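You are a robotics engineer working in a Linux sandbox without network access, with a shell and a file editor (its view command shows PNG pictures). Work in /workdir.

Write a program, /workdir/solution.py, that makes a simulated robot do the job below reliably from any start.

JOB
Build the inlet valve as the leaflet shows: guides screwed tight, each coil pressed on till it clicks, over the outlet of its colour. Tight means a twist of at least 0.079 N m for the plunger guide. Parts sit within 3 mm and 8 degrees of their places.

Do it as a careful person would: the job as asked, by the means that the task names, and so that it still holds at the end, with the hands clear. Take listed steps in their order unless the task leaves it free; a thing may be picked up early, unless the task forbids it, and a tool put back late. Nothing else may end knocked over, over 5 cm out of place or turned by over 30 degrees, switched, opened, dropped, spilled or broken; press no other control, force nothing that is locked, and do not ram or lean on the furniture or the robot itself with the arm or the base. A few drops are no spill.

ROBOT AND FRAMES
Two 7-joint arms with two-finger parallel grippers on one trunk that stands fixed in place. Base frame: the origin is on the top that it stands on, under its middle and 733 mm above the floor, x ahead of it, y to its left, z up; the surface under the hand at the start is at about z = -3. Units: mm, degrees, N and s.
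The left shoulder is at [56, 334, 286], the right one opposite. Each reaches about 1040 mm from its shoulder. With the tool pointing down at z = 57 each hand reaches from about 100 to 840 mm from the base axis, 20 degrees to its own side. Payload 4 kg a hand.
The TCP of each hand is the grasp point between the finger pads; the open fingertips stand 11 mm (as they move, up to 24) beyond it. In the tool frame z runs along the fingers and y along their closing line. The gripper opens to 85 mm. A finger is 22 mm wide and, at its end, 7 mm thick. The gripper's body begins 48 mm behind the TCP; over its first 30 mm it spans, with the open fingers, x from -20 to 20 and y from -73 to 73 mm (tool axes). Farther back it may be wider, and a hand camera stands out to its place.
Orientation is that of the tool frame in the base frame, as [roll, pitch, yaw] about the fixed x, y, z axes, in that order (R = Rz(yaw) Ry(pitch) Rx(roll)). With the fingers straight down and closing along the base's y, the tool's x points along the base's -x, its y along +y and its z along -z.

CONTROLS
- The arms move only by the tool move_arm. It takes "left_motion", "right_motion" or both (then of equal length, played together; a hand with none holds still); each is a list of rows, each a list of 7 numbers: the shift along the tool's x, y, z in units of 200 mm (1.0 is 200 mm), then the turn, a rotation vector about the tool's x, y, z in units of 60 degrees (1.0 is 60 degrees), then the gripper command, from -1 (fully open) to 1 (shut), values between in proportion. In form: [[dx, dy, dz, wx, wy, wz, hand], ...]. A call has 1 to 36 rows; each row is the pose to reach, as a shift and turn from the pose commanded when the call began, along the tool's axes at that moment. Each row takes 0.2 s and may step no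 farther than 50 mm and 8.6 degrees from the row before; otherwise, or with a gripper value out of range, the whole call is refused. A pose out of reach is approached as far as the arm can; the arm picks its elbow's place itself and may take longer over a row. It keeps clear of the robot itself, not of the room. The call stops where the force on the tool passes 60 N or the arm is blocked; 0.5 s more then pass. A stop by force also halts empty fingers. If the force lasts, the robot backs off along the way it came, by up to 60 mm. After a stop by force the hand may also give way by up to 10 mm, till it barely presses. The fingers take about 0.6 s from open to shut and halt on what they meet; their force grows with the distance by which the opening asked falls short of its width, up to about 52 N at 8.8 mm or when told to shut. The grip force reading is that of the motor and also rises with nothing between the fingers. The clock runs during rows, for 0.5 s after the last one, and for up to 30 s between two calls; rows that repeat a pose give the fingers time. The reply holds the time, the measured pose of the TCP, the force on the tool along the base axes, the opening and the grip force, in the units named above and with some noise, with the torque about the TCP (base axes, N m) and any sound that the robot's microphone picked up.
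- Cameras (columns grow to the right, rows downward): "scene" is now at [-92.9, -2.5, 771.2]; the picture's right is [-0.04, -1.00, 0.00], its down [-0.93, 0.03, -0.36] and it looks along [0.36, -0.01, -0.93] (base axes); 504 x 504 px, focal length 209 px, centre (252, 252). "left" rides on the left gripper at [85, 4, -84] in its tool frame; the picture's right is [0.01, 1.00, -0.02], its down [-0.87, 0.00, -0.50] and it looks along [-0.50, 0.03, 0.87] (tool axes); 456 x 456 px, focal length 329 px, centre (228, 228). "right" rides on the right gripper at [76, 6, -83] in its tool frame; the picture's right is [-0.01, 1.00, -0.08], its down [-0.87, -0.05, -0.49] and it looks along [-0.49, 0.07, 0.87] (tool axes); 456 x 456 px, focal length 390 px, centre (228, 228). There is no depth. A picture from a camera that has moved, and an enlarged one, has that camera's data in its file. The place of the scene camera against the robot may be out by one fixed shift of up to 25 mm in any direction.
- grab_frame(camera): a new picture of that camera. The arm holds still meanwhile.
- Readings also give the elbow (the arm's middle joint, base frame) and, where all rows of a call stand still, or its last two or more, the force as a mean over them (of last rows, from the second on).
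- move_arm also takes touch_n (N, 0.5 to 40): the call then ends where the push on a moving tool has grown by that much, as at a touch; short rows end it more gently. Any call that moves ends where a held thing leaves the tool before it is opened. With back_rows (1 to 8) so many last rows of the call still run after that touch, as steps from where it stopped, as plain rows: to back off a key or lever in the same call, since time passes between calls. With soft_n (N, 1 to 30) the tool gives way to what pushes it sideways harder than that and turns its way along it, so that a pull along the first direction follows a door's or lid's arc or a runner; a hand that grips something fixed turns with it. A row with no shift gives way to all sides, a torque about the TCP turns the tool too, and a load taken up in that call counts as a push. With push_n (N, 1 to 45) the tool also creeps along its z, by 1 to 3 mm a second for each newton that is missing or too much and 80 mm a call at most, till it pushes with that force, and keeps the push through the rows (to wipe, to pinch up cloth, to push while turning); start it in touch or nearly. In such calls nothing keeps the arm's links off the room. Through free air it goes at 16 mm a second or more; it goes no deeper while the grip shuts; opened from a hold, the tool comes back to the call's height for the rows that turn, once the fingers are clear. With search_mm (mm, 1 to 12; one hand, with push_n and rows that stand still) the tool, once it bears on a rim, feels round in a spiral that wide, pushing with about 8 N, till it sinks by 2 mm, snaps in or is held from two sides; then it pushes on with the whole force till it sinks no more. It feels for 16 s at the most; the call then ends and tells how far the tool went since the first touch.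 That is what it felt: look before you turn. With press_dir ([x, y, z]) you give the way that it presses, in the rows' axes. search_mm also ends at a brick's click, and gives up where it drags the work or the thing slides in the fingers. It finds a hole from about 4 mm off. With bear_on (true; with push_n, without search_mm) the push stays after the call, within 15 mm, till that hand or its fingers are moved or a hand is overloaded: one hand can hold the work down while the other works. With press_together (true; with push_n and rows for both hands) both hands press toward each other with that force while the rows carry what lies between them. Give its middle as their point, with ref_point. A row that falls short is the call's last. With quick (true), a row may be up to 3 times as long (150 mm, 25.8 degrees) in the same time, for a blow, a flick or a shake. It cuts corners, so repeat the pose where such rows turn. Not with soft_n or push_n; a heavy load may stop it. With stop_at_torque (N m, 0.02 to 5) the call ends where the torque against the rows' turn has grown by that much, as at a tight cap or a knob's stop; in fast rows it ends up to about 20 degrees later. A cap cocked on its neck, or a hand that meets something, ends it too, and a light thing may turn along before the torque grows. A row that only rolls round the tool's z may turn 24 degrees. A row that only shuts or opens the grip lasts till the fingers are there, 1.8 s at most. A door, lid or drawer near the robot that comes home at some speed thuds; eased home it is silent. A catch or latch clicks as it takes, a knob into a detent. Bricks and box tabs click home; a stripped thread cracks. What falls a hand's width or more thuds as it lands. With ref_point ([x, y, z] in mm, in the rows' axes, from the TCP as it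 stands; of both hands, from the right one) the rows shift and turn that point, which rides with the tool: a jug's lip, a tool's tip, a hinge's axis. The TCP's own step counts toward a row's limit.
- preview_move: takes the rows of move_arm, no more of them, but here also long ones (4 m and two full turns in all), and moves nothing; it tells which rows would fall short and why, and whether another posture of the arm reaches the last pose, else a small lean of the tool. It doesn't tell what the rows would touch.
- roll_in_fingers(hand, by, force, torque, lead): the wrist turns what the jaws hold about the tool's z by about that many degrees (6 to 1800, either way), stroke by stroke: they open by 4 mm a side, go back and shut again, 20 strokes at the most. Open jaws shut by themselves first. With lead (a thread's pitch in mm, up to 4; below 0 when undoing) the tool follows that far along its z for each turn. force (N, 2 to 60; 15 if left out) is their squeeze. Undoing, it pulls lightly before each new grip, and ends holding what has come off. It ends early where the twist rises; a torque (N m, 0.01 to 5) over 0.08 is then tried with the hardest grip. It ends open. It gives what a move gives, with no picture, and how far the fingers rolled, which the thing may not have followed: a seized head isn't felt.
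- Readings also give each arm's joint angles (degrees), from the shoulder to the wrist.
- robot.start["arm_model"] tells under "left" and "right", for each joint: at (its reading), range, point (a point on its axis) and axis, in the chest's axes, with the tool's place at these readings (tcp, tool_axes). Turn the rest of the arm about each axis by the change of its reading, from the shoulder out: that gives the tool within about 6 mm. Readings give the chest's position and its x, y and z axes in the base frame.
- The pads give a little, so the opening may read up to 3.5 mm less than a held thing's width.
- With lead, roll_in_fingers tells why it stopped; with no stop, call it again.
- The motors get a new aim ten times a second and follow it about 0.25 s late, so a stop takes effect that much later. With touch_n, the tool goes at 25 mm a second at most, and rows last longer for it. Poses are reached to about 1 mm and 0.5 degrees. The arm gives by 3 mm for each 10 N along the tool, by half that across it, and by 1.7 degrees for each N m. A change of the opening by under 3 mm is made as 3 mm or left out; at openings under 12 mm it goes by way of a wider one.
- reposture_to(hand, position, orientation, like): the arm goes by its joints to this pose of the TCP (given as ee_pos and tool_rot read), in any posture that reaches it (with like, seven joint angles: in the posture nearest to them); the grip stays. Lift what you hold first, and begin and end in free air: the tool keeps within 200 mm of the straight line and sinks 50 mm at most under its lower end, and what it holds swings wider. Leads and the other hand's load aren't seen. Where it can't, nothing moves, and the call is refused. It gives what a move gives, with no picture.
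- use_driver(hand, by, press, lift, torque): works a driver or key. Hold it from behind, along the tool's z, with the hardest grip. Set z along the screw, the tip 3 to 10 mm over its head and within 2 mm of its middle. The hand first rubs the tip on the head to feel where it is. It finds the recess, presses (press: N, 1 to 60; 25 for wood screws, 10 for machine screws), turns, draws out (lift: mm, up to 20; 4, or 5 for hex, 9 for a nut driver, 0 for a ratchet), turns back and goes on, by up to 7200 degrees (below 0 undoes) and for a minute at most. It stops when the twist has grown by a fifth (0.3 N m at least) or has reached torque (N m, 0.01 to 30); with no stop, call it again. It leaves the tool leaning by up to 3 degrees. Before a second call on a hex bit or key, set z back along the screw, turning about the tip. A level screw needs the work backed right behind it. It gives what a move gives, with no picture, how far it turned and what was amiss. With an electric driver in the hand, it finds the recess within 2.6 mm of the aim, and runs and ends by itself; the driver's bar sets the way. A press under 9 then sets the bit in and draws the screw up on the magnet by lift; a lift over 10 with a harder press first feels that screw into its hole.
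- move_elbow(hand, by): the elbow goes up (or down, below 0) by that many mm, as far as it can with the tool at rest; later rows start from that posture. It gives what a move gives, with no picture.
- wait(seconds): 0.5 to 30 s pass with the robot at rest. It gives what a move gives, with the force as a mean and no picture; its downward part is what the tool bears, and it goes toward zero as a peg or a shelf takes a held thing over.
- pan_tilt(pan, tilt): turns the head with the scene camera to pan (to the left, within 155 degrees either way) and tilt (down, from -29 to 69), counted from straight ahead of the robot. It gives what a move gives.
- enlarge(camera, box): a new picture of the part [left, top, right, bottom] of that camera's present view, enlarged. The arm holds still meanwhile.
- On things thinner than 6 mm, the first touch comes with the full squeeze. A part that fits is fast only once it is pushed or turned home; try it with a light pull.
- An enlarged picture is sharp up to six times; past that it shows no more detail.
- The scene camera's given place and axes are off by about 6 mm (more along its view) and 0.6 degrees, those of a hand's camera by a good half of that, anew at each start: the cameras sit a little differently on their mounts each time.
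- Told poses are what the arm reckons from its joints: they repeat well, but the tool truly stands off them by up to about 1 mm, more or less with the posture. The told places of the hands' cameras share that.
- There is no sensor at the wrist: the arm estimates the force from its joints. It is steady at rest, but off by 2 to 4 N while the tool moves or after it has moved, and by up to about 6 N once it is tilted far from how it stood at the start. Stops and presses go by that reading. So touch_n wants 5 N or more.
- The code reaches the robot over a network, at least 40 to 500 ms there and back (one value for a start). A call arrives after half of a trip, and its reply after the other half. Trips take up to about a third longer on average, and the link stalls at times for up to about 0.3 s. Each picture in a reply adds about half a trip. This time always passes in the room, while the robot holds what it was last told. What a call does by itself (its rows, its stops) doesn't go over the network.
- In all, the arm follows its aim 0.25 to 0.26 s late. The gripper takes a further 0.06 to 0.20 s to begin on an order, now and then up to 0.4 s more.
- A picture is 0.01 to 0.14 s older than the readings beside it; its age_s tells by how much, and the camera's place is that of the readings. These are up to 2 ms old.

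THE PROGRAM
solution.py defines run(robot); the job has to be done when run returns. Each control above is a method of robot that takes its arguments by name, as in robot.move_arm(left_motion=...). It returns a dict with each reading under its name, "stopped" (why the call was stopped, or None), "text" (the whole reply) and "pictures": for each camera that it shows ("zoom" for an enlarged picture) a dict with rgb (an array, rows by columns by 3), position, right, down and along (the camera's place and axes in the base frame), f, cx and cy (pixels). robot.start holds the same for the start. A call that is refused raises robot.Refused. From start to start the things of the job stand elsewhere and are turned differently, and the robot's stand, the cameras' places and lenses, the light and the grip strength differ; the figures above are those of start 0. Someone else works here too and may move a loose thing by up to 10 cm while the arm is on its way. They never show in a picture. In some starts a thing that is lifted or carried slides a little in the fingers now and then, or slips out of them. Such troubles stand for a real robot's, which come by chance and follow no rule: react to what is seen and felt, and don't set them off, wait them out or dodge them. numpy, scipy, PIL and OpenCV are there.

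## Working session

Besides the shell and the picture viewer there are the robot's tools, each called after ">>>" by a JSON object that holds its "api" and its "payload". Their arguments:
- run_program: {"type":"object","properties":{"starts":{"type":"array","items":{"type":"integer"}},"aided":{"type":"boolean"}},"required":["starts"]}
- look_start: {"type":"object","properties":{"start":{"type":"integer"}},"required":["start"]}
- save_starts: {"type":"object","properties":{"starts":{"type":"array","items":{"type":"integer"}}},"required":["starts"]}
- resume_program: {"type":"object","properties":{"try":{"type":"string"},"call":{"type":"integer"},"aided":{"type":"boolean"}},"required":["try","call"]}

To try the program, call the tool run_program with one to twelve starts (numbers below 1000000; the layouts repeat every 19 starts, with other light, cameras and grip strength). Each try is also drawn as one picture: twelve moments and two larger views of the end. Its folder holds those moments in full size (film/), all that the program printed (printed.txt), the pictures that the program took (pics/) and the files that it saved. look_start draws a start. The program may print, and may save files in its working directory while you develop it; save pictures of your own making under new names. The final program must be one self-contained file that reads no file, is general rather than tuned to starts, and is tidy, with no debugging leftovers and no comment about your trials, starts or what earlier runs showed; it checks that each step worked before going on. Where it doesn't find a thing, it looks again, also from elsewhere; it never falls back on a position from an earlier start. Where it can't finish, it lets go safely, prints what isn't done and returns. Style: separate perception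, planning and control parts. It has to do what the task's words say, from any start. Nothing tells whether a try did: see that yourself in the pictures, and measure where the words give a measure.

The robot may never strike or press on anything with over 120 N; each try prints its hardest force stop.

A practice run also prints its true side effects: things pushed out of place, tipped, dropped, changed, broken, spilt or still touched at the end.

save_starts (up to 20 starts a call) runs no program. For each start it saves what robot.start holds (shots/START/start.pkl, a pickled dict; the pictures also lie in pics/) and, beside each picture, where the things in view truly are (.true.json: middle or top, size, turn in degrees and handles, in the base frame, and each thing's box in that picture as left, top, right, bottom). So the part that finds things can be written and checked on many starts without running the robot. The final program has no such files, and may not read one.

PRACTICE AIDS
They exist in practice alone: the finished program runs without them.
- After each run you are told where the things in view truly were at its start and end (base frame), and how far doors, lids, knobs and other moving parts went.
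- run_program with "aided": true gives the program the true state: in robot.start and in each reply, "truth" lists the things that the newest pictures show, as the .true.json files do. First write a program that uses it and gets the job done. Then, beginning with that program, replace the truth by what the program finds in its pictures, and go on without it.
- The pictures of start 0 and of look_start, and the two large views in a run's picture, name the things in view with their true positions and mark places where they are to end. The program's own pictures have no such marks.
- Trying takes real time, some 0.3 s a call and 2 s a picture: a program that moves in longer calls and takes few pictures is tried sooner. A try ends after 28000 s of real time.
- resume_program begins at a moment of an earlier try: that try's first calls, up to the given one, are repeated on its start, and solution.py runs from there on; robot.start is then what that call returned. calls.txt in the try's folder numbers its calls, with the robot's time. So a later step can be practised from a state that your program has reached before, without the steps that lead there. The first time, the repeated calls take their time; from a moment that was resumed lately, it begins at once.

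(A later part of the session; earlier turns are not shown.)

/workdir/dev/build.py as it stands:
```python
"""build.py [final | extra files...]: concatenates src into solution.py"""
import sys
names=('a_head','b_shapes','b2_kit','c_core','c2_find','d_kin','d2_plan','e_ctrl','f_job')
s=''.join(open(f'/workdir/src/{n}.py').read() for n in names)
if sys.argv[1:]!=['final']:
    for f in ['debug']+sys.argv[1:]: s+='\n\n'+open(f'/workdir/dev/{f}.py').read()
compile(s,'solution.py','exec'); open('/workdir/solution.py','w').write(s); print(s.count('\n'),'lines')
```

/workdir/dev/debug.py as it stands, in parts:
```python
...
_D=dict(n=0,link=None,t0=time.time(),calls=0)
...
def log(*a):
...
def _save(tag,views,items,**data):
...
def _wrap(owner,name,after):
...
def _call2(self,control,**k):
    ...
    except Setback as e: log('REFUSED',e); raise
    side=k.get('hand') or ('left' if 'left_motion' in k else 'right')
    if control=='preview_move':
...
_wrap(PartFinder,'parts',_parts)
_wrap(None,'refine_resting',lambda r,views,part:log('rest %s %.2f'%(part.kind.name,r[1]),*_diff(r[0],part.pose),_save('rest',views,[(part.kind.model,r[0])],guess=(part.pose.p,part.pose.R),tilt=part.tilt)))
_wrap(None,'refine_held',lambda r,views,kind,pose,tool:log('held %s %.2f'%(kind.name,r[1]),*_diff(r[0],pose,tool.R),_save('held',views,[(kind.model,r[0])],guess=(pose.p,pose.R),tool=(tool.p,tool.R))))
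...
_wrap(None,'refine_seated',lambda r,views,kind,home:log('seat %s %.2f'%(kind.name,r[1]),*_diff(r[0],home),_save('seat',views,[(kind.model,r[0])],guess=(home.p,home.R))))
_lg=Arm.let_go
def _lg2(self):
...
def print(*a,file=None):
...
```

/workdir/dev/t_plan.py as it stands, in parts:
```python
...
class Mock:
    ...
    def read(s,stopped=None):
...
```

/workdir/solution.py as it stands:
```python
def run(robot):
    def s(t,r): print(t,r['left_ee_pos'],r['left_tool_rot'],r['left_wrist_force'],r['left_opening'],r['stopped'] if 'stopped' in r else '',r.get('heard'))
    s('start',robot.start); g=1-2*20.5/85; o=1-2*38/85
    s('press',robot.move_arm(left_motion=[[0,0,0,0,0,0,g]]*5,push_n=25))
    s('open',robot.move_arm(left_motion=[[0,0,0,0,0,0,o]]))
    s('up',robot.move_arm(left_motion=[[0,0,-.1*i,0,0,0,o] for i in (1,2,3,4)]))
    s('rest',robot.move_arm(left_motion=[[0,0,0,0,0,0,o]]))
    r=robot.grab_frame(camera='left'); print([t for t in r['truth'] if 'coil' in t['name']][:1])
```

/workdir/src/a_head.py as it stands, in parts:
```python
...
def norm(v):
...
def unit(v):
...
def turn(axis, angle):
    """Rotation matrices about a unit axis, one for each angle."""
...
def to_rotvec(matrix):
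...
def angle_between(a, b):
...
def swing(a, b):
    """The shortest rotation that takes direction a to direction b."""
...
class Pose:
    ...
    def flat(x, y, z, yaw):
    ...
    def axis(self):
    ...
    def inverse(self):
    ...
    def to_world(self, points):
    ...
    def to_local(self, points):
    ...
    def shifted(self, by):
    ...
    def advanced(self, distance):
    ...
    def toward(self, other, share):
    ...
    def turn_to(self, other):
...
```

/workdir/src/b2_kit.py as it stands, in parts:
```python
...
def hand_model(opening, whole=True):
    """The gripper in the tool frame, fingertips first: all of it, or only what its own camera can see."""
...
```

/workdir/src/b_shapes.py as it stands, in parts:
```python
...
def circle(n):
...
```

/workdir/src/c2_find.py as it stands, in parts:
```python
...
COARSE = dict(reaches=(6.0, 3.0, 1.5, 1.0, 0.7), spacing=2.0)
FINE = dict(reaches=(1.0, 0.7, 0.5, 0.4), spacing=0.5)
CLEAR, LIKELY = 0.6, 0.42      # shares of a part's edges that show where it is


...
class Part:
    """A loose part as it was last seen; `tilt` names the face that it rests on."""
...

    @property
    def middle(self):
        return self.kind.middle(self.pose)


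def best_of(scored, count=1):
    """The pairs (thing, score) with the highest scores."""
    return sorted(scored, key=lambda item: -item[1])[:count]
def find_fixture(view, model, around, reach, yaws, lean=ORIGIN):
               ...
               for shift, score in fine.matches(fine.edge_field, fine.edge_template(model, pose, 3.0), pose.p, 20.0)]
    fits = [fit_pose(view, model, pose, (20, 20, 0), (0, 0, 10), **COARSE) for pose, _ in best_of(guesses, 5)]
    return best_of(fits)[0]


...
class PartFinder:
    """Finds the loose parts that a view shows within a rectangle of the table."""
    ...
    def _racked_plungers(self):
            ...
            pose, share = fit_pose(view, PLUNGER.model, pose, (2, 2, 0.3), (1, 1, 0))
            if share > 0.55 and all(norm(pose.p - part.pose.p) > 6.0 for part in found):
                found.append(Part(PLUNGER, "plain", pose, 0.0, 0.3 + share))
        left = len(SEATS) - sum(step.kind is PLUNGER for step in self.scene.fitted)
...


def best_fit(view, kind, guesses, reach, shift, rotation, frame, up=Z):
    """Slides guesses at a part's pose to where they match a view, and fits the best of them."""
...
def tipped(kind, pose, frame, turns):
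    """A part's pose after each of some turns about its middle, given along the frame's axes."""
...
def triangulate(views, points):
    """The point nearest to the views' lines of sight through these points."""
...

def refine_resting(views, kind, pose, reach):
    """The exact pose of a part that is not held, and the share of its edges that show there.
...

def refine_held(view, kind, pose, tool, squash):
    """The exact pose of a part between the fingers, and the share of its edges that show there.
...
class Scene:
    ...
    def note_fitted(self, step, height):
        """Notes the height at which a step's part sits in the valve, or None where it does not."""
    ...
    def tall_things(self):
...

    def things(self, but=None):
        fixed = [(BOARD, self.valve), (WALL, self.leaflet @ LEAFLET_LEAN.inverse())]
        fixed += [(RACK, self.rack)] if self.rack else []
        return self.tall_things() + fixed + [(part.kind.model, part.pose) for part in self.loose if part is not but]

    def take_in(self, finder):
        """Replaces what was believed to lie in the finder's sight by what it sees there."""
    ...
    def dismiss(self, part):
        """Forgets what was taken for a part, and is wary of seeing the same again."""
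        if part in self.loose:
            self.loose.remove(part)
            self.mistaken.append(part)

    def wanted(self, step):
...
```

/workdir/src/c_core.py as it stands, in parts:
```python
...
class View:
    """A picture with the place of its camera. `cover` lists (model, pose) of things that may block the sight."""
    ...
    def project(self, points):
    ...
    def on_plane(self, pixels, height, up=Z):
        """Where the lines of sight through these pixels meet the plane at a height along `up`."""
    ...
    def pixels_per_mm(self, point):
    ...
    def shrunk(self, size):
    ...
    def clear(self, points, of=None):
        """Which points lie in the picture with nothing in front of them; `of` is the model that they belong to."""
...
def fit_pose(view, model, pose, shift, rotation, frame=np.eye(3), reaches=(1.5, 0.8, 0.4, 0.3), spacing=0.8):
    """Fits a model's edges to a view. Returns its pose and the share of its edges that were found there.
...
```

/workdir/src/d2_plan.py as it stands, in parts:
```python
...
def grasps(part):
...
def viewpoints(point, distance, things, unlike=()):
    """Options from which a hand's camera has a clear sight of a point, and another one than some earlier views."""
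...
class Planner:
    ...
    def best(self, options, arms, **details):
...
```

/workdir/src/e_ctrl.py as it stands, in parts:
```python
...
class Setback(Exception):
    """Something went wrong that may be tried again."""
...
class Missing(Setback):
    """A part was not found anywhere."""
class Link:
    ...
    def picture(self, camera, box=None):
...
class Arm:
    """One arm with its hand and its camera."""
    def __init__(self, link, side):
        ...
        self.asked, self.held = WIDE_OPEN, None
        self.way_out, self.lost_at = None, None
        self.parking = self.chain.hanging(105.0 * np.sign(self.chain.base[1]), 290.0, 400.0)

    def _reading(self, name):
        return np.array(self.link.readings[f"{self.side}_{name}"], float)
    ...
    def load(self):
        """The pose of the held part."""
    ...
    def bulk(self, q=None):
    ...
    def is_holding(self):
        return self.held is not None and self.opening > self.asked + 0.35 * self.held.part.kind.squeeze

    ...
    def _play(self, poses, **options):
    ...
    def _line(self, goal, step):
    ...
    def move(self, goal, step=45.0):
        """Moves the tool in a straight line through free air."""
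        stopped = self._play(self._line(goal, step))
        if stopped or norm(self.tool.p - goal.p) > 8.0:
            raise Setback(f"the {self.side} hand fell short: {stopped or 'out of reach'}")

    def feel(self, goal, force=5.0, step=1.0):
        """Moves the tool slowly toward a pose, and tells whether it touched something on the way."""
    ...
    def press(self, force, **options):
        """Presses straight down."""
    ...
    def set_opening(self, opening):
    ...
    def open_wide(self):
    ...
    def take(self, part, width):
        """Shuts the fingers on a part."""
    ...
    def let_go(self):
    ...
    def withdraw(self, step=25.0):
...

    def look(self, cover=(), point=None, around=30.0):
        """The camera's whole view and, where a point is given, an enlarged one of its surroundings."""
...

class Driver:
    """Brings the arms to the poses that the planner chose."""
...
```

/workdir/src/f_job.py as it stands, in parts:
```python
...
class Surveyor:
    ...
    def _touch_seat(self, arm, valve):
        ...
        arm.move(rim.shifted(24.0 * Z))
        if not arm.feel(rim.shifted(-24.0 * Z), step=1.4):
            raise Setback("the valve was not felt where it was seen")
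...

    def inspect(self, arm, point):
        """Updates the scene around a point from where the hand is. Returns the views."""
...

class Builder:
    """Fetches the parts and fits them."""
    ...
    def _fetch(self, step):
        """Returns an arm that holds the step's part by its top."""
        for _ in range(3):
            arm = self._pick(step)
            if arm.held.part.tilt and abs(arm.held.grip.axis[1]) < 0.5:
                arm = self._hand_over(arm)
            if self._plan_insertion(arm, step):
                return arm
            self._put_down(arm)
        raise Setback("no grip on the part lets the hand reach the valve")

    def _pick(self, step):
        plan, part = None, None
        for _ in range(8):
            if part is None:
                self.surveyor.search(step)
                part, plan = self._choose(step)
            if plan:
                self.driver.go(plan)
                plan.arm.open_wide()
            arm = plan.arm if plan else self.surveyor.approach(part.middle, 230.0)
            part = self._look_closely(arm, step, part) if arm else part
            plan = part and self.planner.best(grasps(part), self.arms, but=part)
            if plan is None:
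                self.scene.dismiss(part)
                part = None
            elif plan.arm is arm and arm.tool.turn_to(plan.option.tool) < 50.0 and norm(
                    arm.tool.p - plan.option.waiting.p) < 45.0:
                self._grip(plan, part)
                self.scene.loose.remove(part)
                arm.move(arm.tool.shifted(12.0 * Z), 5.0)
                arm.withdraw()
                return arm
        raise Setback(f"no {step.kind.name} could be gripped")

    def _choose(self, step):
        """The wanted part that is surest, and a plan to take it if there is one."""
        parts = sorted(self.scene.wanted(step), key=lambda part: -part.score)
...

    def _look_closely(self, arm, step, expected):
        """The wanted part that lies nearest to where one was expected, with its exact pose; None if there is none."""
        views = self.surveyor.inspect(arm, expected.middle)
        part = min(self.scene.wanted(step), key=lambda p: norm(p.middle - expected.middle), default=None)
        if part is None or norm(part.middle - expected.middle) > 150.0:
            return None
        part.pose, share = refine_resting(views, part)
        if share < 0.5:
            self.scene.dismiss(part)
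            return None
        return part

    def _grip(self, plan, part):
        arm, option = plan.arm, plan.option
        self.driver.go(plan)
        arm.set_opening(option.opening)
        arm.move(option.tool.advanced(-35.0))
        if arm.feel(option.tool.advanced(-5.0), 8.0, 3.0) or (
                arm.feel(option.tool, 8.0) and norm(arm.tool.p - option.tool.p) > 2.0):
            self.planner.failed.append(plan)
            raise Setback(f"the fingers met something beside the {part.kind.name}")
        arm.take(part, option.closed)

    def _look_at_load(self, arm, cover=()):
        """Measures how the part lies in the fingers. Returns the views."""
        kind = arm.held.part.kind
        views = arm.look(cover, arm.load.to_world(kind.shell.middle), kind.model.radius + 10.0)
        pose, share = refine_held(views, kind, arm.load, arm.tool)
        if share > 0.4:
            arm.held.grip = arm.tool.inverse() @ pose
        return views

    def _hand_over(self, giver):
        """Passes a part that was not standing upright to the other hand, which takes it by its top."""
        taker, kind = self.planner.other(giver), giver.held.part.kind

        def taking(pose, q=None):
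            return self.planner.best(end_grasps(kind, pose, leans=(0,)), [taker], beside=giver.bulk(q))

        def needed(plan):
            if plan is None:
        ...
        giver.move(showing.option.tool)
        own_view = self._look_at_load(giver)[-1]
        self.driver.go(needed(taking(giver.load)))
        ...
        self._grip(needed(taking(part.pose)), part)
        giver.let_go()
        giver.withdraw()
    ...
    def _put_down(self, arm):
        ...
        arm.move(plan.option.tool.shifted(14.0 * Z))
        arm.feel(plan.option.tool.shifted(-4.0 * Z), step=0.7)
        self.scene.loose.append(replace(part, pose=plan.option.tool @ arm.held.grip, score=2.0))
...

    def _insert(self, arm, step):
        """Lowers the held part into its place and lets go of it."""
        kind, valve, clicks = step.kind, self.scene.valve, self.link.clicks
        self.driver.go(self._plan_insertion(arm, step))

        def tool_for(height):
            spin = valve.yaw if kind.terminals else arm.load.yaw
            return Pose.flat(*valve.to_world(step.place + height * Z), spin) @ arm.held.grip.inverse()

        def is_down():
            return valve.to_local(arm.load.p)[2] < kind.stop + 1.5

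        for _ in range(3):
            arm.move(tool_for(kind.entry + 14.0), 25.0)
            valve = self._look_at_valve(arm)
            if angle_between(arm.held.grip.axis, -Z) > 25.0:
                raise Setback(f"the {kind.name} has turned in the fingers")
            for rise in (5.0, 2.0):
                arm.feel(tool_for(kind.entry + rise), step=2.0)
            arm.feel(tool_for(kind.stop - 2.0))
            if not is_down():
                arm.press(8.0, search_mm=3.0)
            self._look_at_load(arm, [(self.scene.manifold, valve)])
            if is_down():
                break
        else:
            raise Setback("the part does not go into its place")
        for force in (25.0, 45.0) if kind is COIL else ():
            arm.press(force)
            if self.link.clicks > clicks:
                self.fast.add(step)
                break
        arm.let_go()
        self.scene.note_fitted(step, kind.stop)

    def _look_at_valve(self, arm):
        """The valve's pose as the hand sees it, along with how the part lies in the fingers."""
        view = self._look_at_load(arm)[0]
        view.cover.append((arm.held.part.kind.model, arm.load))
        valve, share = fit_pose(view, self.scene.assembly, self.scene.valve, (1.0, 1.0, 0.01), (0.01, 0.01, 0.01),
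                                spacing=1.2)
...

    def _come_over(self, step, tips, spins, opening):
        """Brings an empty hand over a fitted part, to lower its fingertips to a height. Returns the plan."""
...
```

```bash
cd /workdir && python3 - <<'EOF'
import re
def sub(path, old, new, count=1):
    s=open(path).read(); assert s.count(old)>=1, (path, old[:60]); open(path,'w').write(s.replace(old,new,count))
def cut(path, start, end, new):
    s=open(path).read(); i=s.index(start); j=s.index(end,i); open(path,'w').write(s[:i]+new+s[j:])
open('dev/ed.py','w').write('''def sub(path, old, new, count=1):
    path='/workdir/'+path; s=open(path).read(); assert s.count(old)==count, (path, s.count(old), old[:60]); open(path,'w').write(s.replace(old,new))
def cut(path, start, end, new):
    path='/workdir/'+path; s=open(path).read(); assert s.count(start)==1,(path,s.count(start),start); i=s.index(start); j=s.index(end,i) if end else len(s); open(path,'w').write(s[:i]+new+s[j:])
''')
exec(open('dev/ed.py').read())
F='src/c2_find.py'
sub(F,'''    fits = [fit_pose(view, model, pose, (20, 20, 0), (0, 0, 10), **COARSE) for pose, _ in best_of(guesses, 5)]
    return best_of(fits)[0]
''','''    fits = [(*fit_pose(view, model, pose, (20, 20, 0), (0, 0, 10), **COARSE), score) for pose, score in best_of(guesses, 5)]
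    return best_of((pose, (share + score) / 2) for pose, share, score in fits)[0]
''')
sub(F,'''            if share > 0.55 and all(norm(pose.p - part.pose.p) > 6.0 for part in found):
                found.append(Part(PLUNGER, "plain", pose, 0.0, 0.3 + share))''','''            if share > 0.25 and all(norm(pose.p - part.pose.p) > 10.0 for part in found):
                found.append(Part(PLUNGER, "plain", pose, 0.0, 0.4 + share))''')
cut(F,'def refine_resting(','def refine_held(','''def refine_by_two(first, second, kind, pose):
    """A part's pose in the first view, moved along that line of sight to where the second view shows it too."""
    sight, up = (unit(view.camera.p - kind.middle(pose)) for view in (first, second))
    guesses = [pose.shifted(mm * sight) for mm in range(-14, 15, 2)]
    other, share = best_fit(second, kind, guesses, 1.5, (2.0, 2.0, 0.0), (3.0, 3.0, 3.0), swing(Z, up), up)
    middle, mean = triangulate((first, second), (kind.middle(pose), kind.middle(other))), pose.toward(other, 0.5)
    return mean.shifted(middle - kind.middle(mean)), share


def refine_resting(view, kind, pose, reach):
    """The exact pose of a part that rests on a known level, and the share of its edges that show there."""
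    frame, rotation = pose.R, (0.5, 0.5, 10.0 * bool(kind.terminals))
    if abs(pose.axis[2]) < 0.7:
        frame, rotation = turn(Z, Pose(ORIGIN.p, frame[:, ::-1]).yaw), (0.0, 0.3, 10.0)
    yaws = np.outer(np.unique(rotation[2] * np.linspace(-1.2, 1.2, 9)), Z)
    return best_fit(view, kind, tipped(kind, pose, frame, yaws), reach, (2.0, 2.0, 0.0), rotation, frame)


def refine_leaning(first, second, kind, pose, reach):
    """The same from two views, for a part that may lean or lie higher than expected."""
    leans = [ORIGIN.p, *(5.0 * circle(6)), *(11.0 * circle(12)), *(18.0 * circle(18)), *(26.0 * circle(24))]
    pose, share = best_fit(first, kind, tipped(kind, pose, ORIGIN.R, leans), reach + 3.0, (2.0, 2.0, 0.0),
                           (3.0, 3.0, 3.0), ORIGIN.R)
    pose, other_share = refine_by_two(first, second, kind, pose)
    return pose, min(share, other_share)


''')

E='src/e_ctrl.py'
sub(E,'''        self.way_out, self.lost_at = None, None
''','''        self.way_out, self.lost_at = None, None
        self.lens = View.of(link.picture(side))
        self.mount = self.tool.inverse() @ self.lens.told
''')
sub(E,'self.opening > self.asked + 0.35 * self.held.part.kind.squeeze','self.opening > self.asked + 0.8')
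cut(E,'''        stopped = self._play(self._line(goal, step))
''','    def feel(','''        for _ in range(3):
            stopped = self._play(self._line(goal, step))
            if stopped or norm(self.tool.p - goal.p) < 4.0:
                break
        if stopped or norm(self.tool.p - goal.p) > 8.0:
            raise Setback(f"the {self.side} hand fell short: {stopped or 'out of reach'}")

''')
sub(E,'def feel(self, goal, force=5.0, step=1.0)','def feel(self, goal, force=7.0, step=1.0)')
cut(E,'    def look(self','class Driver:','''    def look(self, cover=(), point=None, around=0.0):
        """The camera's whole view or, where a point is given, a close-up of so many mm around it."""
        lens, box = self.lens, None
        if point is not None:
            lens.camera = self.tool @ self.mount @ self.camera_error
            half = min(around * lens.pixels_per_mm(point), lens.size[0] / 2)
            corner = np.floor(np.clip(lens.project(point), half, lens.size - half) - half)
            box = [*corner, *(corner + np.floor(2 * half))]
        view = View.of(self.link.picture(self.side, box))
        if box and view.pixels_per_mm(point) > CLOSE_UP:
            view = view.shrunk(round(view.size[0] * CLOSE_UP / view.pixels_per_mm(point)))
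        view.told = view.told.shifted(self.bias)
        view.camera = view.told @ self.camera_error
        view.cover = [(hand_model(round(self.opening - 1.5), False), self.tool), *cover]
        return view


''')
sub(F,'''CLEAR, LIKELY = 0.6, 0.42      # shares of a part's edges that show where it is
''','''CLOSE_UP = 5.0                              # pixels a mm at which edges are fitted
CLEAR, LIKELY, FAINT = 0.58, 0.42, 0.33     # shares of a part's edges that show where it is
''')

J='src/f_job.py'
sub(J,'rim.shifted(-24.0 * Z), step=1.4)','rim.shifted(-24.0 * Z), 5.0, 1.4)')
cut(J,'    def inspect(self, arm, point):','class Builder:','''    def inspect(self, arm, point, around=None):
        """Updates the scene near a point from where the hand is: as far as its camera sees, or so many mm around."""
        cover = self.scene.tall_things() + self._robot_seen_by(arm)
        view = arm.look(cover, point, around) if around else arm.look(cover)
        self.scene.take_in(PartFinder(view, self.scene, point[:2] - 130.0, point[:2] + 130.0, 1.5))

    def close_up(self, arm, kind, pose):
        """A hand's enlarged view of where a part is thought to be."""
        cover = self.scene.fixtures() + self._robot_seen_by(arm)
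        return arm.look(cover, kind.middle(pose), kind.model.radius + 12.0)

    def _robot_seen_by(self, arm):
        return self.planner.other(arm).bulk() + [(arm.chain.pedestal, ORIGIN)]

    def approach(self, point, distance, unlike=()):
        """Brings an empty hand's camera to where it sees a point. Returns that arm, or None where none can."""
        busy = [thing for arm in self.arms if arm.held for thing in arm.bulk()]
        blocking = self.scene.tall_things() + busy + [(arm.chain.pedestal, ORIGIN) for arm in self.arms]
        plan = self.planner.best(viewpoints(point, distance, blocking, unlike),
                                 [arm for arm in self.arms if not arm.held], beside=busy, least=10.0)
        if plan is None:
            return None
        self.driver.go(plan)
        plan.arm.open_wide()
        return plan.arm

    def search(self, step):
        """Looks for a step's part: over the whole table, then with a hand's camera wherever it may be hidden."""
        scene = self.scene
        if not scene.wanted(step):
            self.survey()
        spots = [(hint, 80.0) for hint in scene.hints]
        while not scene.wanted(step):
            if not spots and not len(scene.unseen):
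                scene.mistaken.clear()
                raise Missing(f"no {step.kind.name} was found")
            if not spots:
                nearest = norm(scene.unseen - scene.valve.p).argmin()
                spots, scene.unseen = [(scene.unseen[nearest], None)], np.delete(scene.unseen, nearest, axis=0)
            spot, around = spots.pop(0)
            with suppress(Setback):
                if arm := self.approach(spot, 280.0):
                    self.inspect(arm, spot, around)

    def measure(self, arm, kind, pose, reach, tolerance=np.inf, looks=3):
        """The exact pose of a part that is not held, and the share of its edges that show there.

        The given arm looks first. One clear view does if the part's top is within `tolerance` of where it was
        expected; further views also tell whether it leans or lies higher.
        """
        seen, fits = [], [(pose, 0.0)]
        while len(seen) < looks and best_of(fits)[0][1] < CLEAR:
            if seen or arm is None:
                arm = self.approach(pose.advanced(kind.length).p, 190.0, [view for view, _ in seen])
            if arm is None:
                break
            view = self.close_up(arm, kind, pose)
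            level, share = refine_resting(view, kind, pose, reach)
            if norm(level.advanced(kind.length).p - pose.advanced(kind.length).p) < tolerance:
                fits.append((level, share))
            for earlier, _ in best_of(seen) if best_of(fits)[0][1] < CLEAR else ():
                leaning, both = refine_leaning(view, earlier, kind, level, reach)
                fits.append((leaning, both - 0.05))
            seen.append((view, share))
        return best_of(fits)[0]

    def examine(self, step, arm=None):
        """Looks at a step's place, first with the given arm, and notes what it finds there.

        Returns the height of the part's foot where it sits straight in its place, or else None.
        """
        scene, kind = self.scene, step.kind
        home = scene.valve @ Pose(step.place + kind.home * Z)
        part = Part(kind, step.colour, home, 0.0, 2.0)
        scene.note_fitted(step, None)
        scene.loose = [other for other in scene.loose if norm(other.middle - part.middle) > 12.0]
        try:
            part.pose, share = self.measure(arm, kind, home, 2.0, 0.8)
        except Setback:
            scene.note_fitted(step, kind.stop)
            raise
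        if share < LIKELY:
            return None
        *aside, rise = home.to_local(part.pose.p)
        askew = part.pose.turn_to(home) if kind.terminals else angle_between(part.pose.axis, Z)
        if kind.home + rise > kind.stop + 2.2 or norm(np.array(aside)) > 2.5 or askew > 7.0:
            scene.loose.append(part)
            return None
        scene.note_fitted(step, kind.home + rise)
        return kind.home + rise


''')
sub(F,'''    def things(self, but=None):
        fixed = [(BOARD, self.valve), (WALL, self.leaflet @ LEAFLET_LEAN.inverse())]
        fixed += [(RACK, self.rack)] if self.rack else []
        return self.tall_things() + fixed + [(part.kind.model, part.pose) for part in self.loose if part is not but]
''','''    def fixtures(self):
        wall = (WALL, self.leaflet @ LEAFLET_LEAN.inverse())
        return self.tall_things() + [(BOARD, self.valve), wall] + ([(RACK, self.rack)] if self.rack else [])

    def things(self, but=None):
        return self.fixtures() + [(part.kind.model, part.pose) for part in self.loose if part is not but]
''')
sub(F,'''        if part in self.loose:
            self.loose.remove(part)
            self.mistaken.append(part)
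''','''        self.forget(part)
        self.mistaken.append(part)

    def forget(self, part):
        self.loose = [other for other in self.loose if other is not part]
''')
cut(J,'    def _pick(self, step):','    def _choose(','''    def _pick(self, step):
        for _ in range(8):
            self.surveyor.search(step)
            part, plan = self._choose(step)
            if plan:
                self.driver.go(plan)
                plan.arm.open_wide()
            arm = plan.arm if plan else self.surveyor.approach(part.middle, 230.0)
            part, share = self._look_closely(arm, step, part) if arm else (part, 0.0)
            plan = self.planner.best(grasps(part), self.arms, but=part) if share > LIKELY else None
            if plan is None:
                self.scene.dismiss(part)
                continue
            arm = self._close_in(plan)
            pose, still = refine_resting(self.surveyor.close_up(arm, part.kind, part.pose), part.kind, part.pose, 1.5)
            if still < 0.6 * share:
                self.planner.failed.append(plan)
                raise Setback(f"the {part.kind.name} is no longer where it was seen")
            self._grip(plan, part, part.kind.middle(pose) - part.middle)
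            self.scene.forget(part)
            arm.move(arm.tool.shifted(12.0 * Z), 5.0)
            arm.withdraw()
            return arm
        raise Setback(f"no {step.kind.name} could be gripped")

''')
cut(J,'    def _look_closely(self','    def _hand_over(','''    def _look_closely(self, arm, step, expected):
        """The part that is found where one was expected, with its exact pose, and the share of its edges seen."""
        self.surveyor.inspect(arm, expected.middle)
        near = [part for part in self.scene.wanted(step) if norm(part.middle - expected.middle) < 15.0]
        part = near[0] if near else expected
        self.scene.loose += [] if near else [part]
        pose, share = self.surveyor.measure(arm, part.kind, part.pose, 5.0, looks=3 if near else 1)
        if share > LIKELY:
            part.pose = pose
        return part, share

    def _close_in(self, plan):
        """Brings the fingers to just short of a grasp. Returns the arm."""
        self.driver.go(plan)
        plan.arm.set_opening(plan.option.opening)
        plan.arm.move(plan.option.tool.advanced(-38.0))
        return plan.arm

    def _grip(self, plan, part, shift):
        """Takes a part that has turned out to lie a little off the place for which the grasp was planned."""
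        arm, tool = plan.arm, plan.option.tool.shifted(shift)
        part.pose = part.pose.shifted(shift)
        if arm.feel(tool.advanced(-5.0), 8.0, 3.0) or (arm.feel(tool, 8.0) and norm(arm.tool.p - tool.p) > 2.0):
            self.planner.failed.append(plan)
            raise Setback(f"the fingers met something beside the {part.kind.name}")
        arm.take(part, plan.option.closed)

    def _see_load(self, arm):
        """A hand's own close-up of the part that it holds, the part's pose there, and the share of its edges seen."""
        kind = arm.held.part.kind
        view = self.surveyor.close_up(arm, kind, arm.load)
        return view, *refine_held(view, kind, arm.load, arm.tool, arm.squash)

    def _measure_load(self, arm):
        """Measures how the part lies in the fingers, with the other hand's camera too if it seems to have slid.

        Tells whether it lay about as was thought.
        """
        kind, was = arm.held.part.kind, arm.load
        view, pose, share = self._see_load(arm)
        if share < LIKELY or norm(kind.middle(pose) - kind.middle(was)) > 1.7 or pose.turn_to(was) > 4.0:
            if helper := self.surveyor.approach(pose.p, 200.0, [view]):
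                pose, share = refine_by_two(view, self.surveyor.close_up(helper, kind, pose), kind, pose)
                self.driver.park(helper)
            if share < FAINT:
                raise Setback(f"the {kind.name} is not seen between the fingers")
        arm.held.grip = arm.tool.inverse() @ pose
        return norm(pose.p - was.p) < 4.0 and pose.turn_to(was) < 5.0

''')
cut(J,'        own_view = self._look_at_load(giver)[-1]','        giver.let_go()','''        own_view, pose, _ = self._see_load(giver)
        self.driver.go(needed(taking(pose)))
        taker.open_wide()
        pose, share = refine_by_two(own_view, self.surveyor.close_up(taker, kind, pose), kind, pose)
        if share < FAINT:
            raise Setback(f"the {kind.name} is not seen between the fingers")
        giver.held.grip, plan = giver.tool.inverse() @ pose, needed(taking(pose))
        self._close_in(plan)
        self._grip(plan, replace(giver.held.part, pose=pose, tilt=0.0), ORIGIN.p)
''')
cut(J,'    def _insert(self, arm, step):','    def _come_over(','''    def _insert(self, arm, step):
        """Lowers the held part into its place and lets go of it."""
        clicks = self.link.clicks
        for _ in range(4):
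            plan = self._plan_insertion(arm, step)
            if plan is None:
                raise Setback(f"the {step.kind.name} has turned in the fingers")
            self.driver.go(plan)
            if self._lower(arm, step):
                break
            arm.withdraw()
        else:
            raise Setback("the part does not go into its place")
        for force in (25.0, 45.0) if step.kind is COIL else ():
            arm.press(force)
            if self.link.clicks > clicks:
                self.fast.add(step)
                break
        arm.let_go()
        self.scene.note_fitted(step, step.kind.stop)

    def _lower(self, arm, step):
        """Aims the held part at its place and feels its way in. Tells whether it went all the way down."""
        kind, valve = step.kind, self.scene.valve
        place = valve.to_world(step.place)

        def tool_for(height):
            spin = valve.yaw if kind.terminals else arm.load.yaw
            return Pose.flat(*(place + height * Z), spin) @ arm.held.grip.inverse()

        def short_by():
            return arm.load.p[2] - place[2] - kind.stop

        arm.move(tool_for(kind.entry + 18.0), 25.0)
        if not self._measure_load(arm):
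            return False
        place = self._see_place(arm, step)
        for rise in (8.0, 2.0):
            arm.feel(tool_for(kind.entry + rise), step=2.0)
        arm.feel(tool_for(kind.stop - 3.5))
        if abs(short_by()) < 1.5:
            return True
        if short_by() > 0.0:
            arm.press(8.0, search_mm=2.5)
        view, pose, _ = self._see_load(arm)
        seated = place + (kind.stop + kind.length / 2) * Z
        return short_by() < 3.0 and norm(view.on_plane(view.project(kind.middle(pose)), seated[2]) - seated) < 1.8

    def _see_place(self, arm, step):
        """Where the hand that hovers over a step's place sees that place."""
        scene, cover = self.scene, [(step.kind.model, arm.load)]
        valve, share = fit_pose(arm.look(cover), scene.assembly, scene.valve, (1, 1, 0), (0, 0, 0), spacing=1.2)
        place = (valve if share > FAINT else scene.valve).to_world(step.place)
        if step.kind is PLUNGER:
            socket = Pose(place + DIAPHRAGM.home * Z)
            view = arm.look(cover + [(MANIFOLD, scene.valve)], DIAPHRAGM.middle(socket), 16.0)
            seen, share = refine_resting(view, DIAPHRAGM, socket, 0.8)
            if share > LIKELY and norm(seen.p - socket.p) < 1.2:
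                return place + seen.p - socket.p
        return place

''')
sub(E,'''    @property
    def is_parked(self):''','''    @property
    def squash(self):
        """The share of its width that a soft part has lost between the fingers."""
        return max(0.0, 1.0 - (self.opening + 0.3) / self.held.width) if self.held.part.kind is DIAPHRAGM else 0.0

    @property
    def is_parked(self):''')
sub(J,'arm.feel(plan.option.tool.shifted(-4.0 * Z), step=0.7)','arm.feel(plan.option.tool.shifted(-4.0 * Z), 5.0, 0.7)')

D='dev/debug.py'
cut(D,"_wrap(None,'refine_resting'","_lg=Arm.let_go",'''def _truth(kind,pose,R=np.eye(3)):
    T=[t for t in _D.get('truth',[]) if t['name'].endswith(kind.name)]
    if not T: return ''
    def mid(t):
        c=np.array(t['centre'],float)
        if kind is COIL and t['tilt']<20: c[:2]-=2.75*turn(Z,t['yaw']+90)[:2,0]
        return c
    t=min(T,key=lambda t:norm(mid(t)-kind.middle(pose)))
    return 'ERR %s tilt %d/%.0f'%((R.T@(kind.middle(pose)-mid(t))).round(1),t['tilt'],angle_between(pose.axis,Z))
def _fit(tag,r,views,kind,pose,R=np.eye(3),**data):
    log('%s %s %.2f'%(tag,kind.name[:4],r[1]),'d',(R.T@(kind.middle(r[0])-kind.middle(pose))).round(1),'rot',(R.T@to_rotvec(r[0].R@pose.R.T)).round(1),_truth(kind,r[0],R),_save(tag,views,[(kind.model,r[0])],guess=(pose.p,pose.R),truth=_D.get('truth'),**data))
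_wrap(None,'refine_resting',lambda r,view,kind,pose,reach:_fit({5.0:'rest',1.5:'last',2.0:'seat',0.8:'sock'}[reach],r,[view],kind,pose))
_wrap(None,'refine_held',lambda r,view,kind,pose,tool,sq:_fit('held',r,[view],kind,pose,tool.R,tool=(tool.p,tool.R),squash=sq))
_wrap(None,'refine_by_two',lambda r,a,b,kind,pose:_fit('two',r,[a,b],kind,pose))
_wrap(Surveyor,'examine',lambda r,self,step,arm=None:log('examined',step.name,r))
_wrap(Builder,'_see_place',lambda r,self,arm,step:log('place',arm.tool.R.T@(r-self.scene.valve.to_world(step.place))))
''')
sub(D,"    side=k.get('hand')","    if r.get('truth') and r.get('pictures'): _D['truth']=r['truth']\n    side=k.get('hand')")
EOF
python3 dev/build.py && python3 -m pyflakes solution.py 2>&1 | head
```

```text
2215 lines
python3.13: No module named pyflakes
```

>>> {"api": "run_program", "payload": {"starts": [0,1,2,3], "aided": true}}

```text
start 0: the program crashed; ended at 40 s after 30 calls; force stops 0; side effects: none; picture: runs/027_start0/film.png
truly, at the start (base frame, mm): steel plunger middle [391.0, 269.0, 14.0], turned -92.0 degrees; valve diaphragm middle [309.0, 77.0, 4.0], turned 160.0 degrees; steel plunger middle [390.0, 224.0, 14.0], turned -92.0 degrees; valve diaphragm middle [396.0, -134.0, 4.0], turned 44.0 degrees; steel plunger middle [389.0, 179.0, 14.0], turned -92.0 degrees; inlet sieve middle [184.0, -342.0, 7.0], turned -42.0 degrees; plunger guide middle [472.0, 163.0, 9.0], turned 116.0 degrees; red valve coil middle [206.0, -181.0, 10.0], turned -19.0 degrees; plunger guide middle [471.0, 398.0, 9.0], turned 136.0 degrees; blue valve coil middle [278.0, -85.0, 10.0], turned -53.0 degrees; plunger guide middle [548.0, 244.0, 9.0], turned 128.0 degrees; green valve coil middle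 [508.0, -16.0, 10.0], turned -87.0 degrees; inlet valve leaflet middle [688.0, -100.0, 129.0], turned -98.0 degrees
truly, at the end (base frame, mm): valve diaphragm middle [306.0, 3.0, 4.0], turned -71.0 degrees; valve diaphragm middle [309.0, 77.0, 4.0], turned 160.0 degrees; steel plunger middle [390.0, 224.0, 14.0], turned -92.0 degrees; valve diaphragm middle [396.0, -134.0, 4.0], turned 44.0 degrees; steel plunger middle [389.0, 179.0, 14.0], turned -92.0 degrees; inlet sieve middle [184.0, -342.0, 7.0], turned -42.0 degrees; plunger guide middle [472.0, 163.0, 9.0], turned 116.0 degrees; red valve coil middle [206.0, -181.0, 10.0], turned -19.0 degrees; plunger guide middle [471.0, 398.0, 9.0], turned 136.0 degrees; blue valve coil middle [278.0, -85.0, 10.0], turned -53.0 degrees; plunger guide middle [548.0, 244.0, 9.0], turned 128.0 degrees; green valve coil middle [508.0, -16.0, 10.0], turned -87.0 degrees; inlet valve leaflet middle [688.0, -100.0, 129.0], turned -98.0 degrees
real 32 s
Traceback (most recent call last):
  File "solution.py", line 2213, in run
    try: _run(robot)
         ~~~~^^^^^^^
  File "solution.py", line 2107, in run
    steps = leaflet_steps(surveyor.calibrate())
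                          ~~~~~~~~~~~~~~~~~~^^
  File "solution.py", line 2144, in g
    r=f(*a,**k); after(r,*a,**k); return r
  File "solution.py", line 1612, in calibrate
    views = [view for arm in self.arms for view in self._calibrate_hand(arm)]
                                                   ~~~~~~~~~~~~~~~~~~~~^^^^^
  File "solution.py", line 2144, in g
    r=f(*a,**k); after(r,*a,**k); return r
  File "solution.py", line 1641, in _calibrate_hand
    view, = arm.look()
    ^^^^^
TypeError: cannot unpack non-iterable View object

start 1: the program crashed; ended at 38 s after 30 calls; force stops 0; side effects: none; picture: runs/027_start1/film.png
truly, at the start (base frame, mm): valve diaphragm middle [362.0, 128.0, 5.0], turned 53.0 degrees; valve diaphragm middle [330.0, 287.0, 5.0], turned -123.0 degrees; plunger guide middle [367.0, 19.0, 10.0], turned -83.0 degrees; red valve coil middle [340.0, -176.0, 11.0], turned -174.0 degrees; plunger guide middle [118.0, 253.0, 10.0], turned 45.0 degrees; blue valve coil middle [248.0, -184.0, 11.0], turned -168.0 degrees; plunger guide middle [491.0, 245.0, 10.0], turned 25.0 degrees; green valve coil middle [307.0, -239.0, 11.0], turned -47.0 degrees; inlet valve leaflet middle [581.0, -86.0, 131.0], turned -88.0 degrees
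truly, at the end (base frame, mm): valve diaphragm middle [362.0, 128.0, 5.0], turned 53.0 degrees; steel plunger middle [264.0, 188.0, 15.0], turned -88.0 degrees; steel plunger middle [266.0, 143.0, 15.0], turned -88.0 degrees; plunger guide middle [367.0, 19.0, 10.0], turned -83.0 degrees; red valve coil middle [340.0, -176.0, 11.0], turned -174.0 degrees; plunger guide middle [118.0, 253.0, 10.0], turned 45.0 degrees; blue valve coil middle [248.0, -184.0, 11.0], turned -168.0 degrees; plunger guide middle [491.0, 245.0, 10.0], turned 25.0 degrees; green valve coil middle [307.0, -239.0, 11.0], turned -47.0 degrees; inlet valve leaflet middle [581.0, -86.0, 131.0], turned -88.0 degrees
real 32 s
Traceback (most recent call last):
  File "solution.py", line 2213, in run
    try: _run(robot)
         ~~~~^^^^^^^
  File "solution.py", line 2107, in run
    steps = leaflet_steps(surveyor.calibrate())
                          ~~~~~~~~~~~~~~~~~~^^
  File "solution.py", line 2144, in g
    r=f(*a,**k); after(r,*a,**k); return r
  File "solution.py", line 1612, in calibrate
    views = [view for arm in self.arms for view in self._calibrate_hand(arm)]
                                                   ~~~~~~~~~~~~~~~~~~~~^^^^^
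  File "solution.py", line 2144, in g
    r=f(*a,**k); after(r,*a,**k); return r
  File "solution.py", line 1641, in _calibrate_hand
    view, = arm.look()
    ^^^^^
TypeError: cannot unpack non-iterable View object

start 2: the program crashed; ended at 36 s after 30 calls; force stops 0; side effects: none; picture: runs/027_start2/film.png
truly, at the start (base frame, mm): valve diaphragm middle [386.0, 343.0, 1.0], turned 90.0 degrees; steel plunger middle [351.0, 245.0, 11.0], turned -99.0 degrees; valve diaphragm middle [366.0, 74.0, 1.0], turned 6.0 degrees; steel plunger middle [345.0, 200.0, 11.0], turned -99.0 degrees; steel plunger middle [337.0, 137.0, 11.0], turned -95.0 degrees; inlet sieve middle [369.0, -233.0, 4.0], turned -164.0 degrees; plunger guide middle [474.0, 174.0, 5.0], turned 146.0 degrees; red valve coil middle [71.0, -74.0, 7.0], turned 46.0 degrees; plunger guide middle [591.0, 180.0, 5.0], turned 153.0 degrees; blue valve coil middle [177.0, -234.0, 7.0], turned -17.0 degrees; plunger guide middle [413.0, -127.0, 5.0], turned -60.0 degrees; green valve coil middle [268.0, -328.0, 7.0], turned -158.0 degrees; inlet valve leaflet middle [620.0, -139.0, 126.0], turned -98.0 degrees
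truly, at the end (base frame, mm): valve diaphragm middle [366.0, 74.0, 1.0], turned 6.0 degrees; steel plunger middle [345.0, 200.0, 11.0], turned -99.0 degrees; valve diaphragm middle [201.0, -33.0, 1.0], turned 143.0 degrees; steel plunger middle [337.0, 137.0, 11.0], turned -95.0 degrees; inlet sieve middle [369.0, -233.0, 4.0], turned -164.0 degrees; plunger guide middle [474.0, 174.0, 5.0], turned 146.0 degrees; red valve coil middle [71.0, -74.0, 7.0], turned 46.0 degrees; plunger guide middle [591.0, 180.0, 5.0], turned 153.0 degrees; blue valve coil middle [177.0, -234.0, 7.0], turned -17.0 degrees; plunger guide middle [413.0, -127.0, 5.0], turned -60.0 degrees; green valve coil middle [268.0, -328.0, 7.0], turned -158.0 degrees; inlet valve leaflet middle [620.0, -139.0, 126.0], turned -98.0 degrees
real 31 s
Traceback (most recent call last):
  File "solution.py", line 2213, in run
    try: _run(robot)
         ~~~~^^^^^^^
  File "solution.py", line 2107, in run
    steps = leaflet_steps(surveyor.calibrate())
                          ~~~~~~~~~~~~~~~~~~^^
  File "solution.py", line 2144, in g
    r=f(*a,**k); after(r,*a,**k); return r
  File "solution.py", line 1612, in calibrate
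    views = [view for arm in self.arms for view in self._calibrate_hand(arm)]
                                                   ~~~~~~~~~~~~~~~~~~~~^^^^^
  File "solution.py", line 2144, in g
    r=f(*a,**k); after(r,*a,**k); return r
  File "solution.py", line 1641, in _calibrate_hand
    view, = arm.look()
    ^^^^^
TypeError: cannot unpack non-iterable View object

start 3: the program crashed; ended at 41 s after 30 calls; force stops 0; side effects: none; picture: runs/027_start3/film.png
truly, at the start (base frame, mm): steel plunger middle [393.0, 130.0, 13.0], turned -136.0 degrees; valve diaphragm middle [521.0, 167.0, 3.0], turned -8.0 degrees; steel plunger middle [361.0, 99.0, 13.0], turned -136.0 degrees; steel plunger middle [328.0, 67.0, 13.0], turned -136.0 degrees; inlet sieve middle [436.0, 196.0, 6.0], turned 125.0 degrees; plunger guide middle [325.0, -65.0, 8.0], turned 66.0 degrees; red valve coil middle [-97.0, -36.0, 9.0], turned 67.0 degrees; plunger guide middle [406.0, -37.0, 8.0], turned -110.0 degrees; blue valve coil middle [62.0, -224.0, 9.0], turned 90.0 degrees; plunger guide middle [134.0, 13.0, 8.0], turned -156.0 degrees; green valve coil middle [196.0, -237.0, 9.0], turned 52.0 degrees; inlet valve leaflet middle [355.0, -355.0, 128.0], turned -134.0 degrees
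truly, at the end (base frame, mm): valve diaphragm middle [235.0, 103.0, 3.0], turned -91.0 degrees; steel plunger middle [393.0, 130.0, 13.0], turned -136.0 degrees; valve diaphragm middle [521.0, 167.0, 3.0], turned -8.0 degrees; steel plunger middle [361.0, 99.0, 13.0], turned -136.0 degrees; steel plunger middle [328.0, 67.0, 13.0], turned -136.0 degrees; inlet sieve middle [436.0, 196.0, 6.0], turned 125.0 degrees; plunger guide middle [325.0, -65.0, 8.0], turned 66.0 degrees; red valve coil middle [-97.0, -36.0, 9.0], turned 67.0 degrees; plunger guide middle [406.0, -37.0, 8.0], turned -110.0 degrees; blue valve coil middle [62.0, -224.0, 9.0], turned 90.0 degrees; plunger guide middle [134.0, 13.0, 8.0], turned -156.0 degrees; green valve coil middle [196.0, -237.0, 9.0], turned 52.0 degrees; inlet valve leaflet middle [355.0, -355.0, 128.0], turned -134.0 degrees
real 32 s
Traceback (most recent call last):
  File "solution.py", line 2213, in run
    try: _run(robot)
         ~~~~^^^^^^^
  File "solution.py", line 2107, in run
    steps = leaflet_steps(surveyor.calibrate())
                          ~~~~~~~~~~~~~~~~~~^^
  File "solution.py", line 2144, in g
    r=f(*a,**k); after(r,*a,**k); return r
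  File "solution.py", line 1612, in calibrate
    views = [view for arm in self.arms for view in self._calibrate_hand(arm)]
                                                   ~~~~~~~~~~~~~~~~~~~~^^^^^
  File "solution.py", line 2144, in g
    r=f(*a,**k); after(r,*a,**k); return r
  File "solution.py", line 1641, in _calibrate_hand
    view, = arm.look()
    ^^^^^
TypeError: cannot unpack non-iterable View object
```

```bash
cd /workdir && sed -i 's/view, = arm.look()/view = arm.look()/' src/f_job.py && cat >> dev/build.py <<'EOF'
import ast,builtins,re
core=''.join(open(f'/workdir/src/{n}.py').read() for n in names)
t=ast.parse(core); st=set(dir(builtins)); ld=set(); at=set(); df=set()
for n in ast.walk(t):
    if isinstance(n,ast.Name): (ld if isinstance(n.ctx,ast.Load) else st).add(n.id)
    elif isinstance(n,(ast.FunctionDef,ast.ClassDef)): st.add(n.name); df.add(n.name)
    elif isinstance(n,ast.arg): st.add(n.arg)
    elif isinstance(n,ast.alias): st.add(n.asname or n.name)
    elif isinstance(n,ast.Attribute): at.add(n.attr)
print('undefined',ld-st,'unused',st-ld-at-set(dir(builtins))-{'run','_','__init__','__post_init__','__matmul__'},'long',sum(len(l)>120 for l in core.split('\n')))
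EOF
python3 dev/build.py
```

```text
2215 lines
undefined {'refusal', 'setback'} unused set() long 10
```

>>> {"api": "run_program", "payload": {"starts": [0], "aided": true}}

```text
start 0: the program crashed; ended at 444 s after 314 calls; force stops 0; side effects: iv guide0 is still touched; picture: runs/028_start0/film.png
truly, at the start (base frame, mm): steel plunger middle [391.0, 269.0, 14.0], turned -92.0 degrees; valve diaphragm middle [309.0, 77.0, 4.0], turned 160.0 degrees; steel plunger middle [390.0, 224.0, 14.0], turned -92.0 degrees; valve diaphragm middle [396.0, -134.0, 4.0], turned 44.0 degrees; steel plunger middle [389.0, 179.0, 14.0], turned -92.0 degrees; inlet sieve middle [184.0, -342.0, 7.0], turned -42.0 degrees; plunger guide middle [472.0, 163.0, 9.0], turned 116.0 degrees; red valve coil middle [206.0, -181.0, 10.0], turned -19.0 degrees; plunger guide middle [471.0, 398.0, 9.0], turned 136.0 degrees; blue valve coil middle [278.0, -85.0, 10.0], turned -53.0 degrees; plunger guide middle [548.0, 244.0, 9.0], turned 128.0 degrees; green valve coil middle [508.0, -16.0, 10.0], turned -87.0 degrees; inlet valve leaflet middle [688.0, -100.0, 129.0], turned -98.0 degrees
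truly, at the end (base frame, mm): valve diaphragm middle [385.0, 41.0, 50.0], turned -87.0 degrees; steel plunger middle [385.0, 41.0, 62.0], turned -93.0 degrees; valve diaphragm middle [382.0, -11.0, 50.0], turned 145.0 degrees; steel plunger middle [383.0, -11.0, 62.0], turned -138.0 degrees; valve diaphragm middle [381.0, -63.0, 50.0], turned 72.0 degrees; steel plunger middle [382.0, -63.0, 62.0], turned -93.0 degrees; inlet sieve middle [184.0, -342.0, 7.0], turned -42.0 degrees; plunger guide middle [399.0, -18.0, 185.0], turned 89.0 degrees; red valve coil middle [206.0, -181.0, 10.0], turned -19.0 degrees; plunger guide middle [471.0, 398.0, 9.0], turned 136.0 degrees; blue valve coil middle [278.0, -85.0, 10.0], turned -53.0 degrees; plunger guide middle [548.0, 244.0, 9.0], turned 128.0 degrees; inlet valve leaflet middle [688.0, -100.0, 129.0], turned -98.0 degrees
ozen runpy>", line 88, in _run_code
  File "solution.py", line 2213, in run
    try: _run(robot)
         ~~~~^^^^^^^
  File "solution.py", line 2111, in run
    left = Builder(surveyor, steps).build()
  File "solution.py", line 1794, in build
    self._do(left[0])
    ~~~~~~~~^^^^^^^^^
  File "solution.py", line 2205, in _do2
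    _D['B']=self; log('=====',step.name); return _do(self,step)
                                                 ~~~^^^^^^^^^^^
  File "solution.py", line 1808, in _do
    arm = self._fetch(step)
  File "solution.py", line 1850, in _fetch
    arm = self._hand_over(arm)
  File "solution.py", line 1956, in _hand_over
    pose, share = refine_by_two(own_view, self.surveyor.close_up(taker, kind, pose), kind, pose)
                  ~~~~~~~~~~~~~^^^^^^^^^^^^^^^^^^^^^^^^^^^^^^^^^^^^^^^^^^^^^^^^^^^^^^^^^^^^^^^^^
  File "solution.py", line 2144, in g
    r=f(*a,**k); after(r,*a,**k); return r
                 ~~~~~^^^^^^^^^^
  File "solution.py", line 2187, in <lambda>
    _wrap(None,'refine_by_two',lambda r,a,b,kind,pose:_fit('two',r,[a,b],kind,pose))
                                                      ~~~~^^^^^^^^^^^^^^^^^^^^^^^^^
  File "solution.py", line 2184, in _fit
    log('%s %s %.2f'%(tag,kind.name[:4],r[1]),'d',(R.T@(kind.middle(r[0])-kind.middle(pose))).round(1),'rot',(R.T@to_rotvec(r[0].R@pose.R.T)).round(1),_truth(kind,r[0],R),_save(tag,views,[(kind.model,r[0])],guess=(pose.p,pose.R),truth=_D.get('truth'),**data))
                                                                                                                                                                           ~~~~~^^^^^^^^^^^^^^^^^^^^^^^^^^^^^^^^^^^^^^^^^^^^^^^^^^^^^^^^^^^^^^^^^^^^^^^^^^^^^^^^^^
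  File "solution.py", line 2139, in _save
    cv2.imwrite(name+'.jpg',np.hstack([_draw(v,items) for v in views]))
                            ~~~~~~~~~^^^^^^^^^^^^^^^^^^^^^^^^^^^^^^^^^
    return _nx.concatenate(arrs, 1, dtype=dtype, casting=casting)
           ~~~~~~~~~~~~~~~^^^^^^^^^^^^^^^^^^^^^^^^^^^^^^^^^^^^^^^
ValueError: all the input array dimensions except for the concatenation axis must match exactly, but along dimension 0, the array at index 0 has size 403 and the array at index 1 has size 370
```

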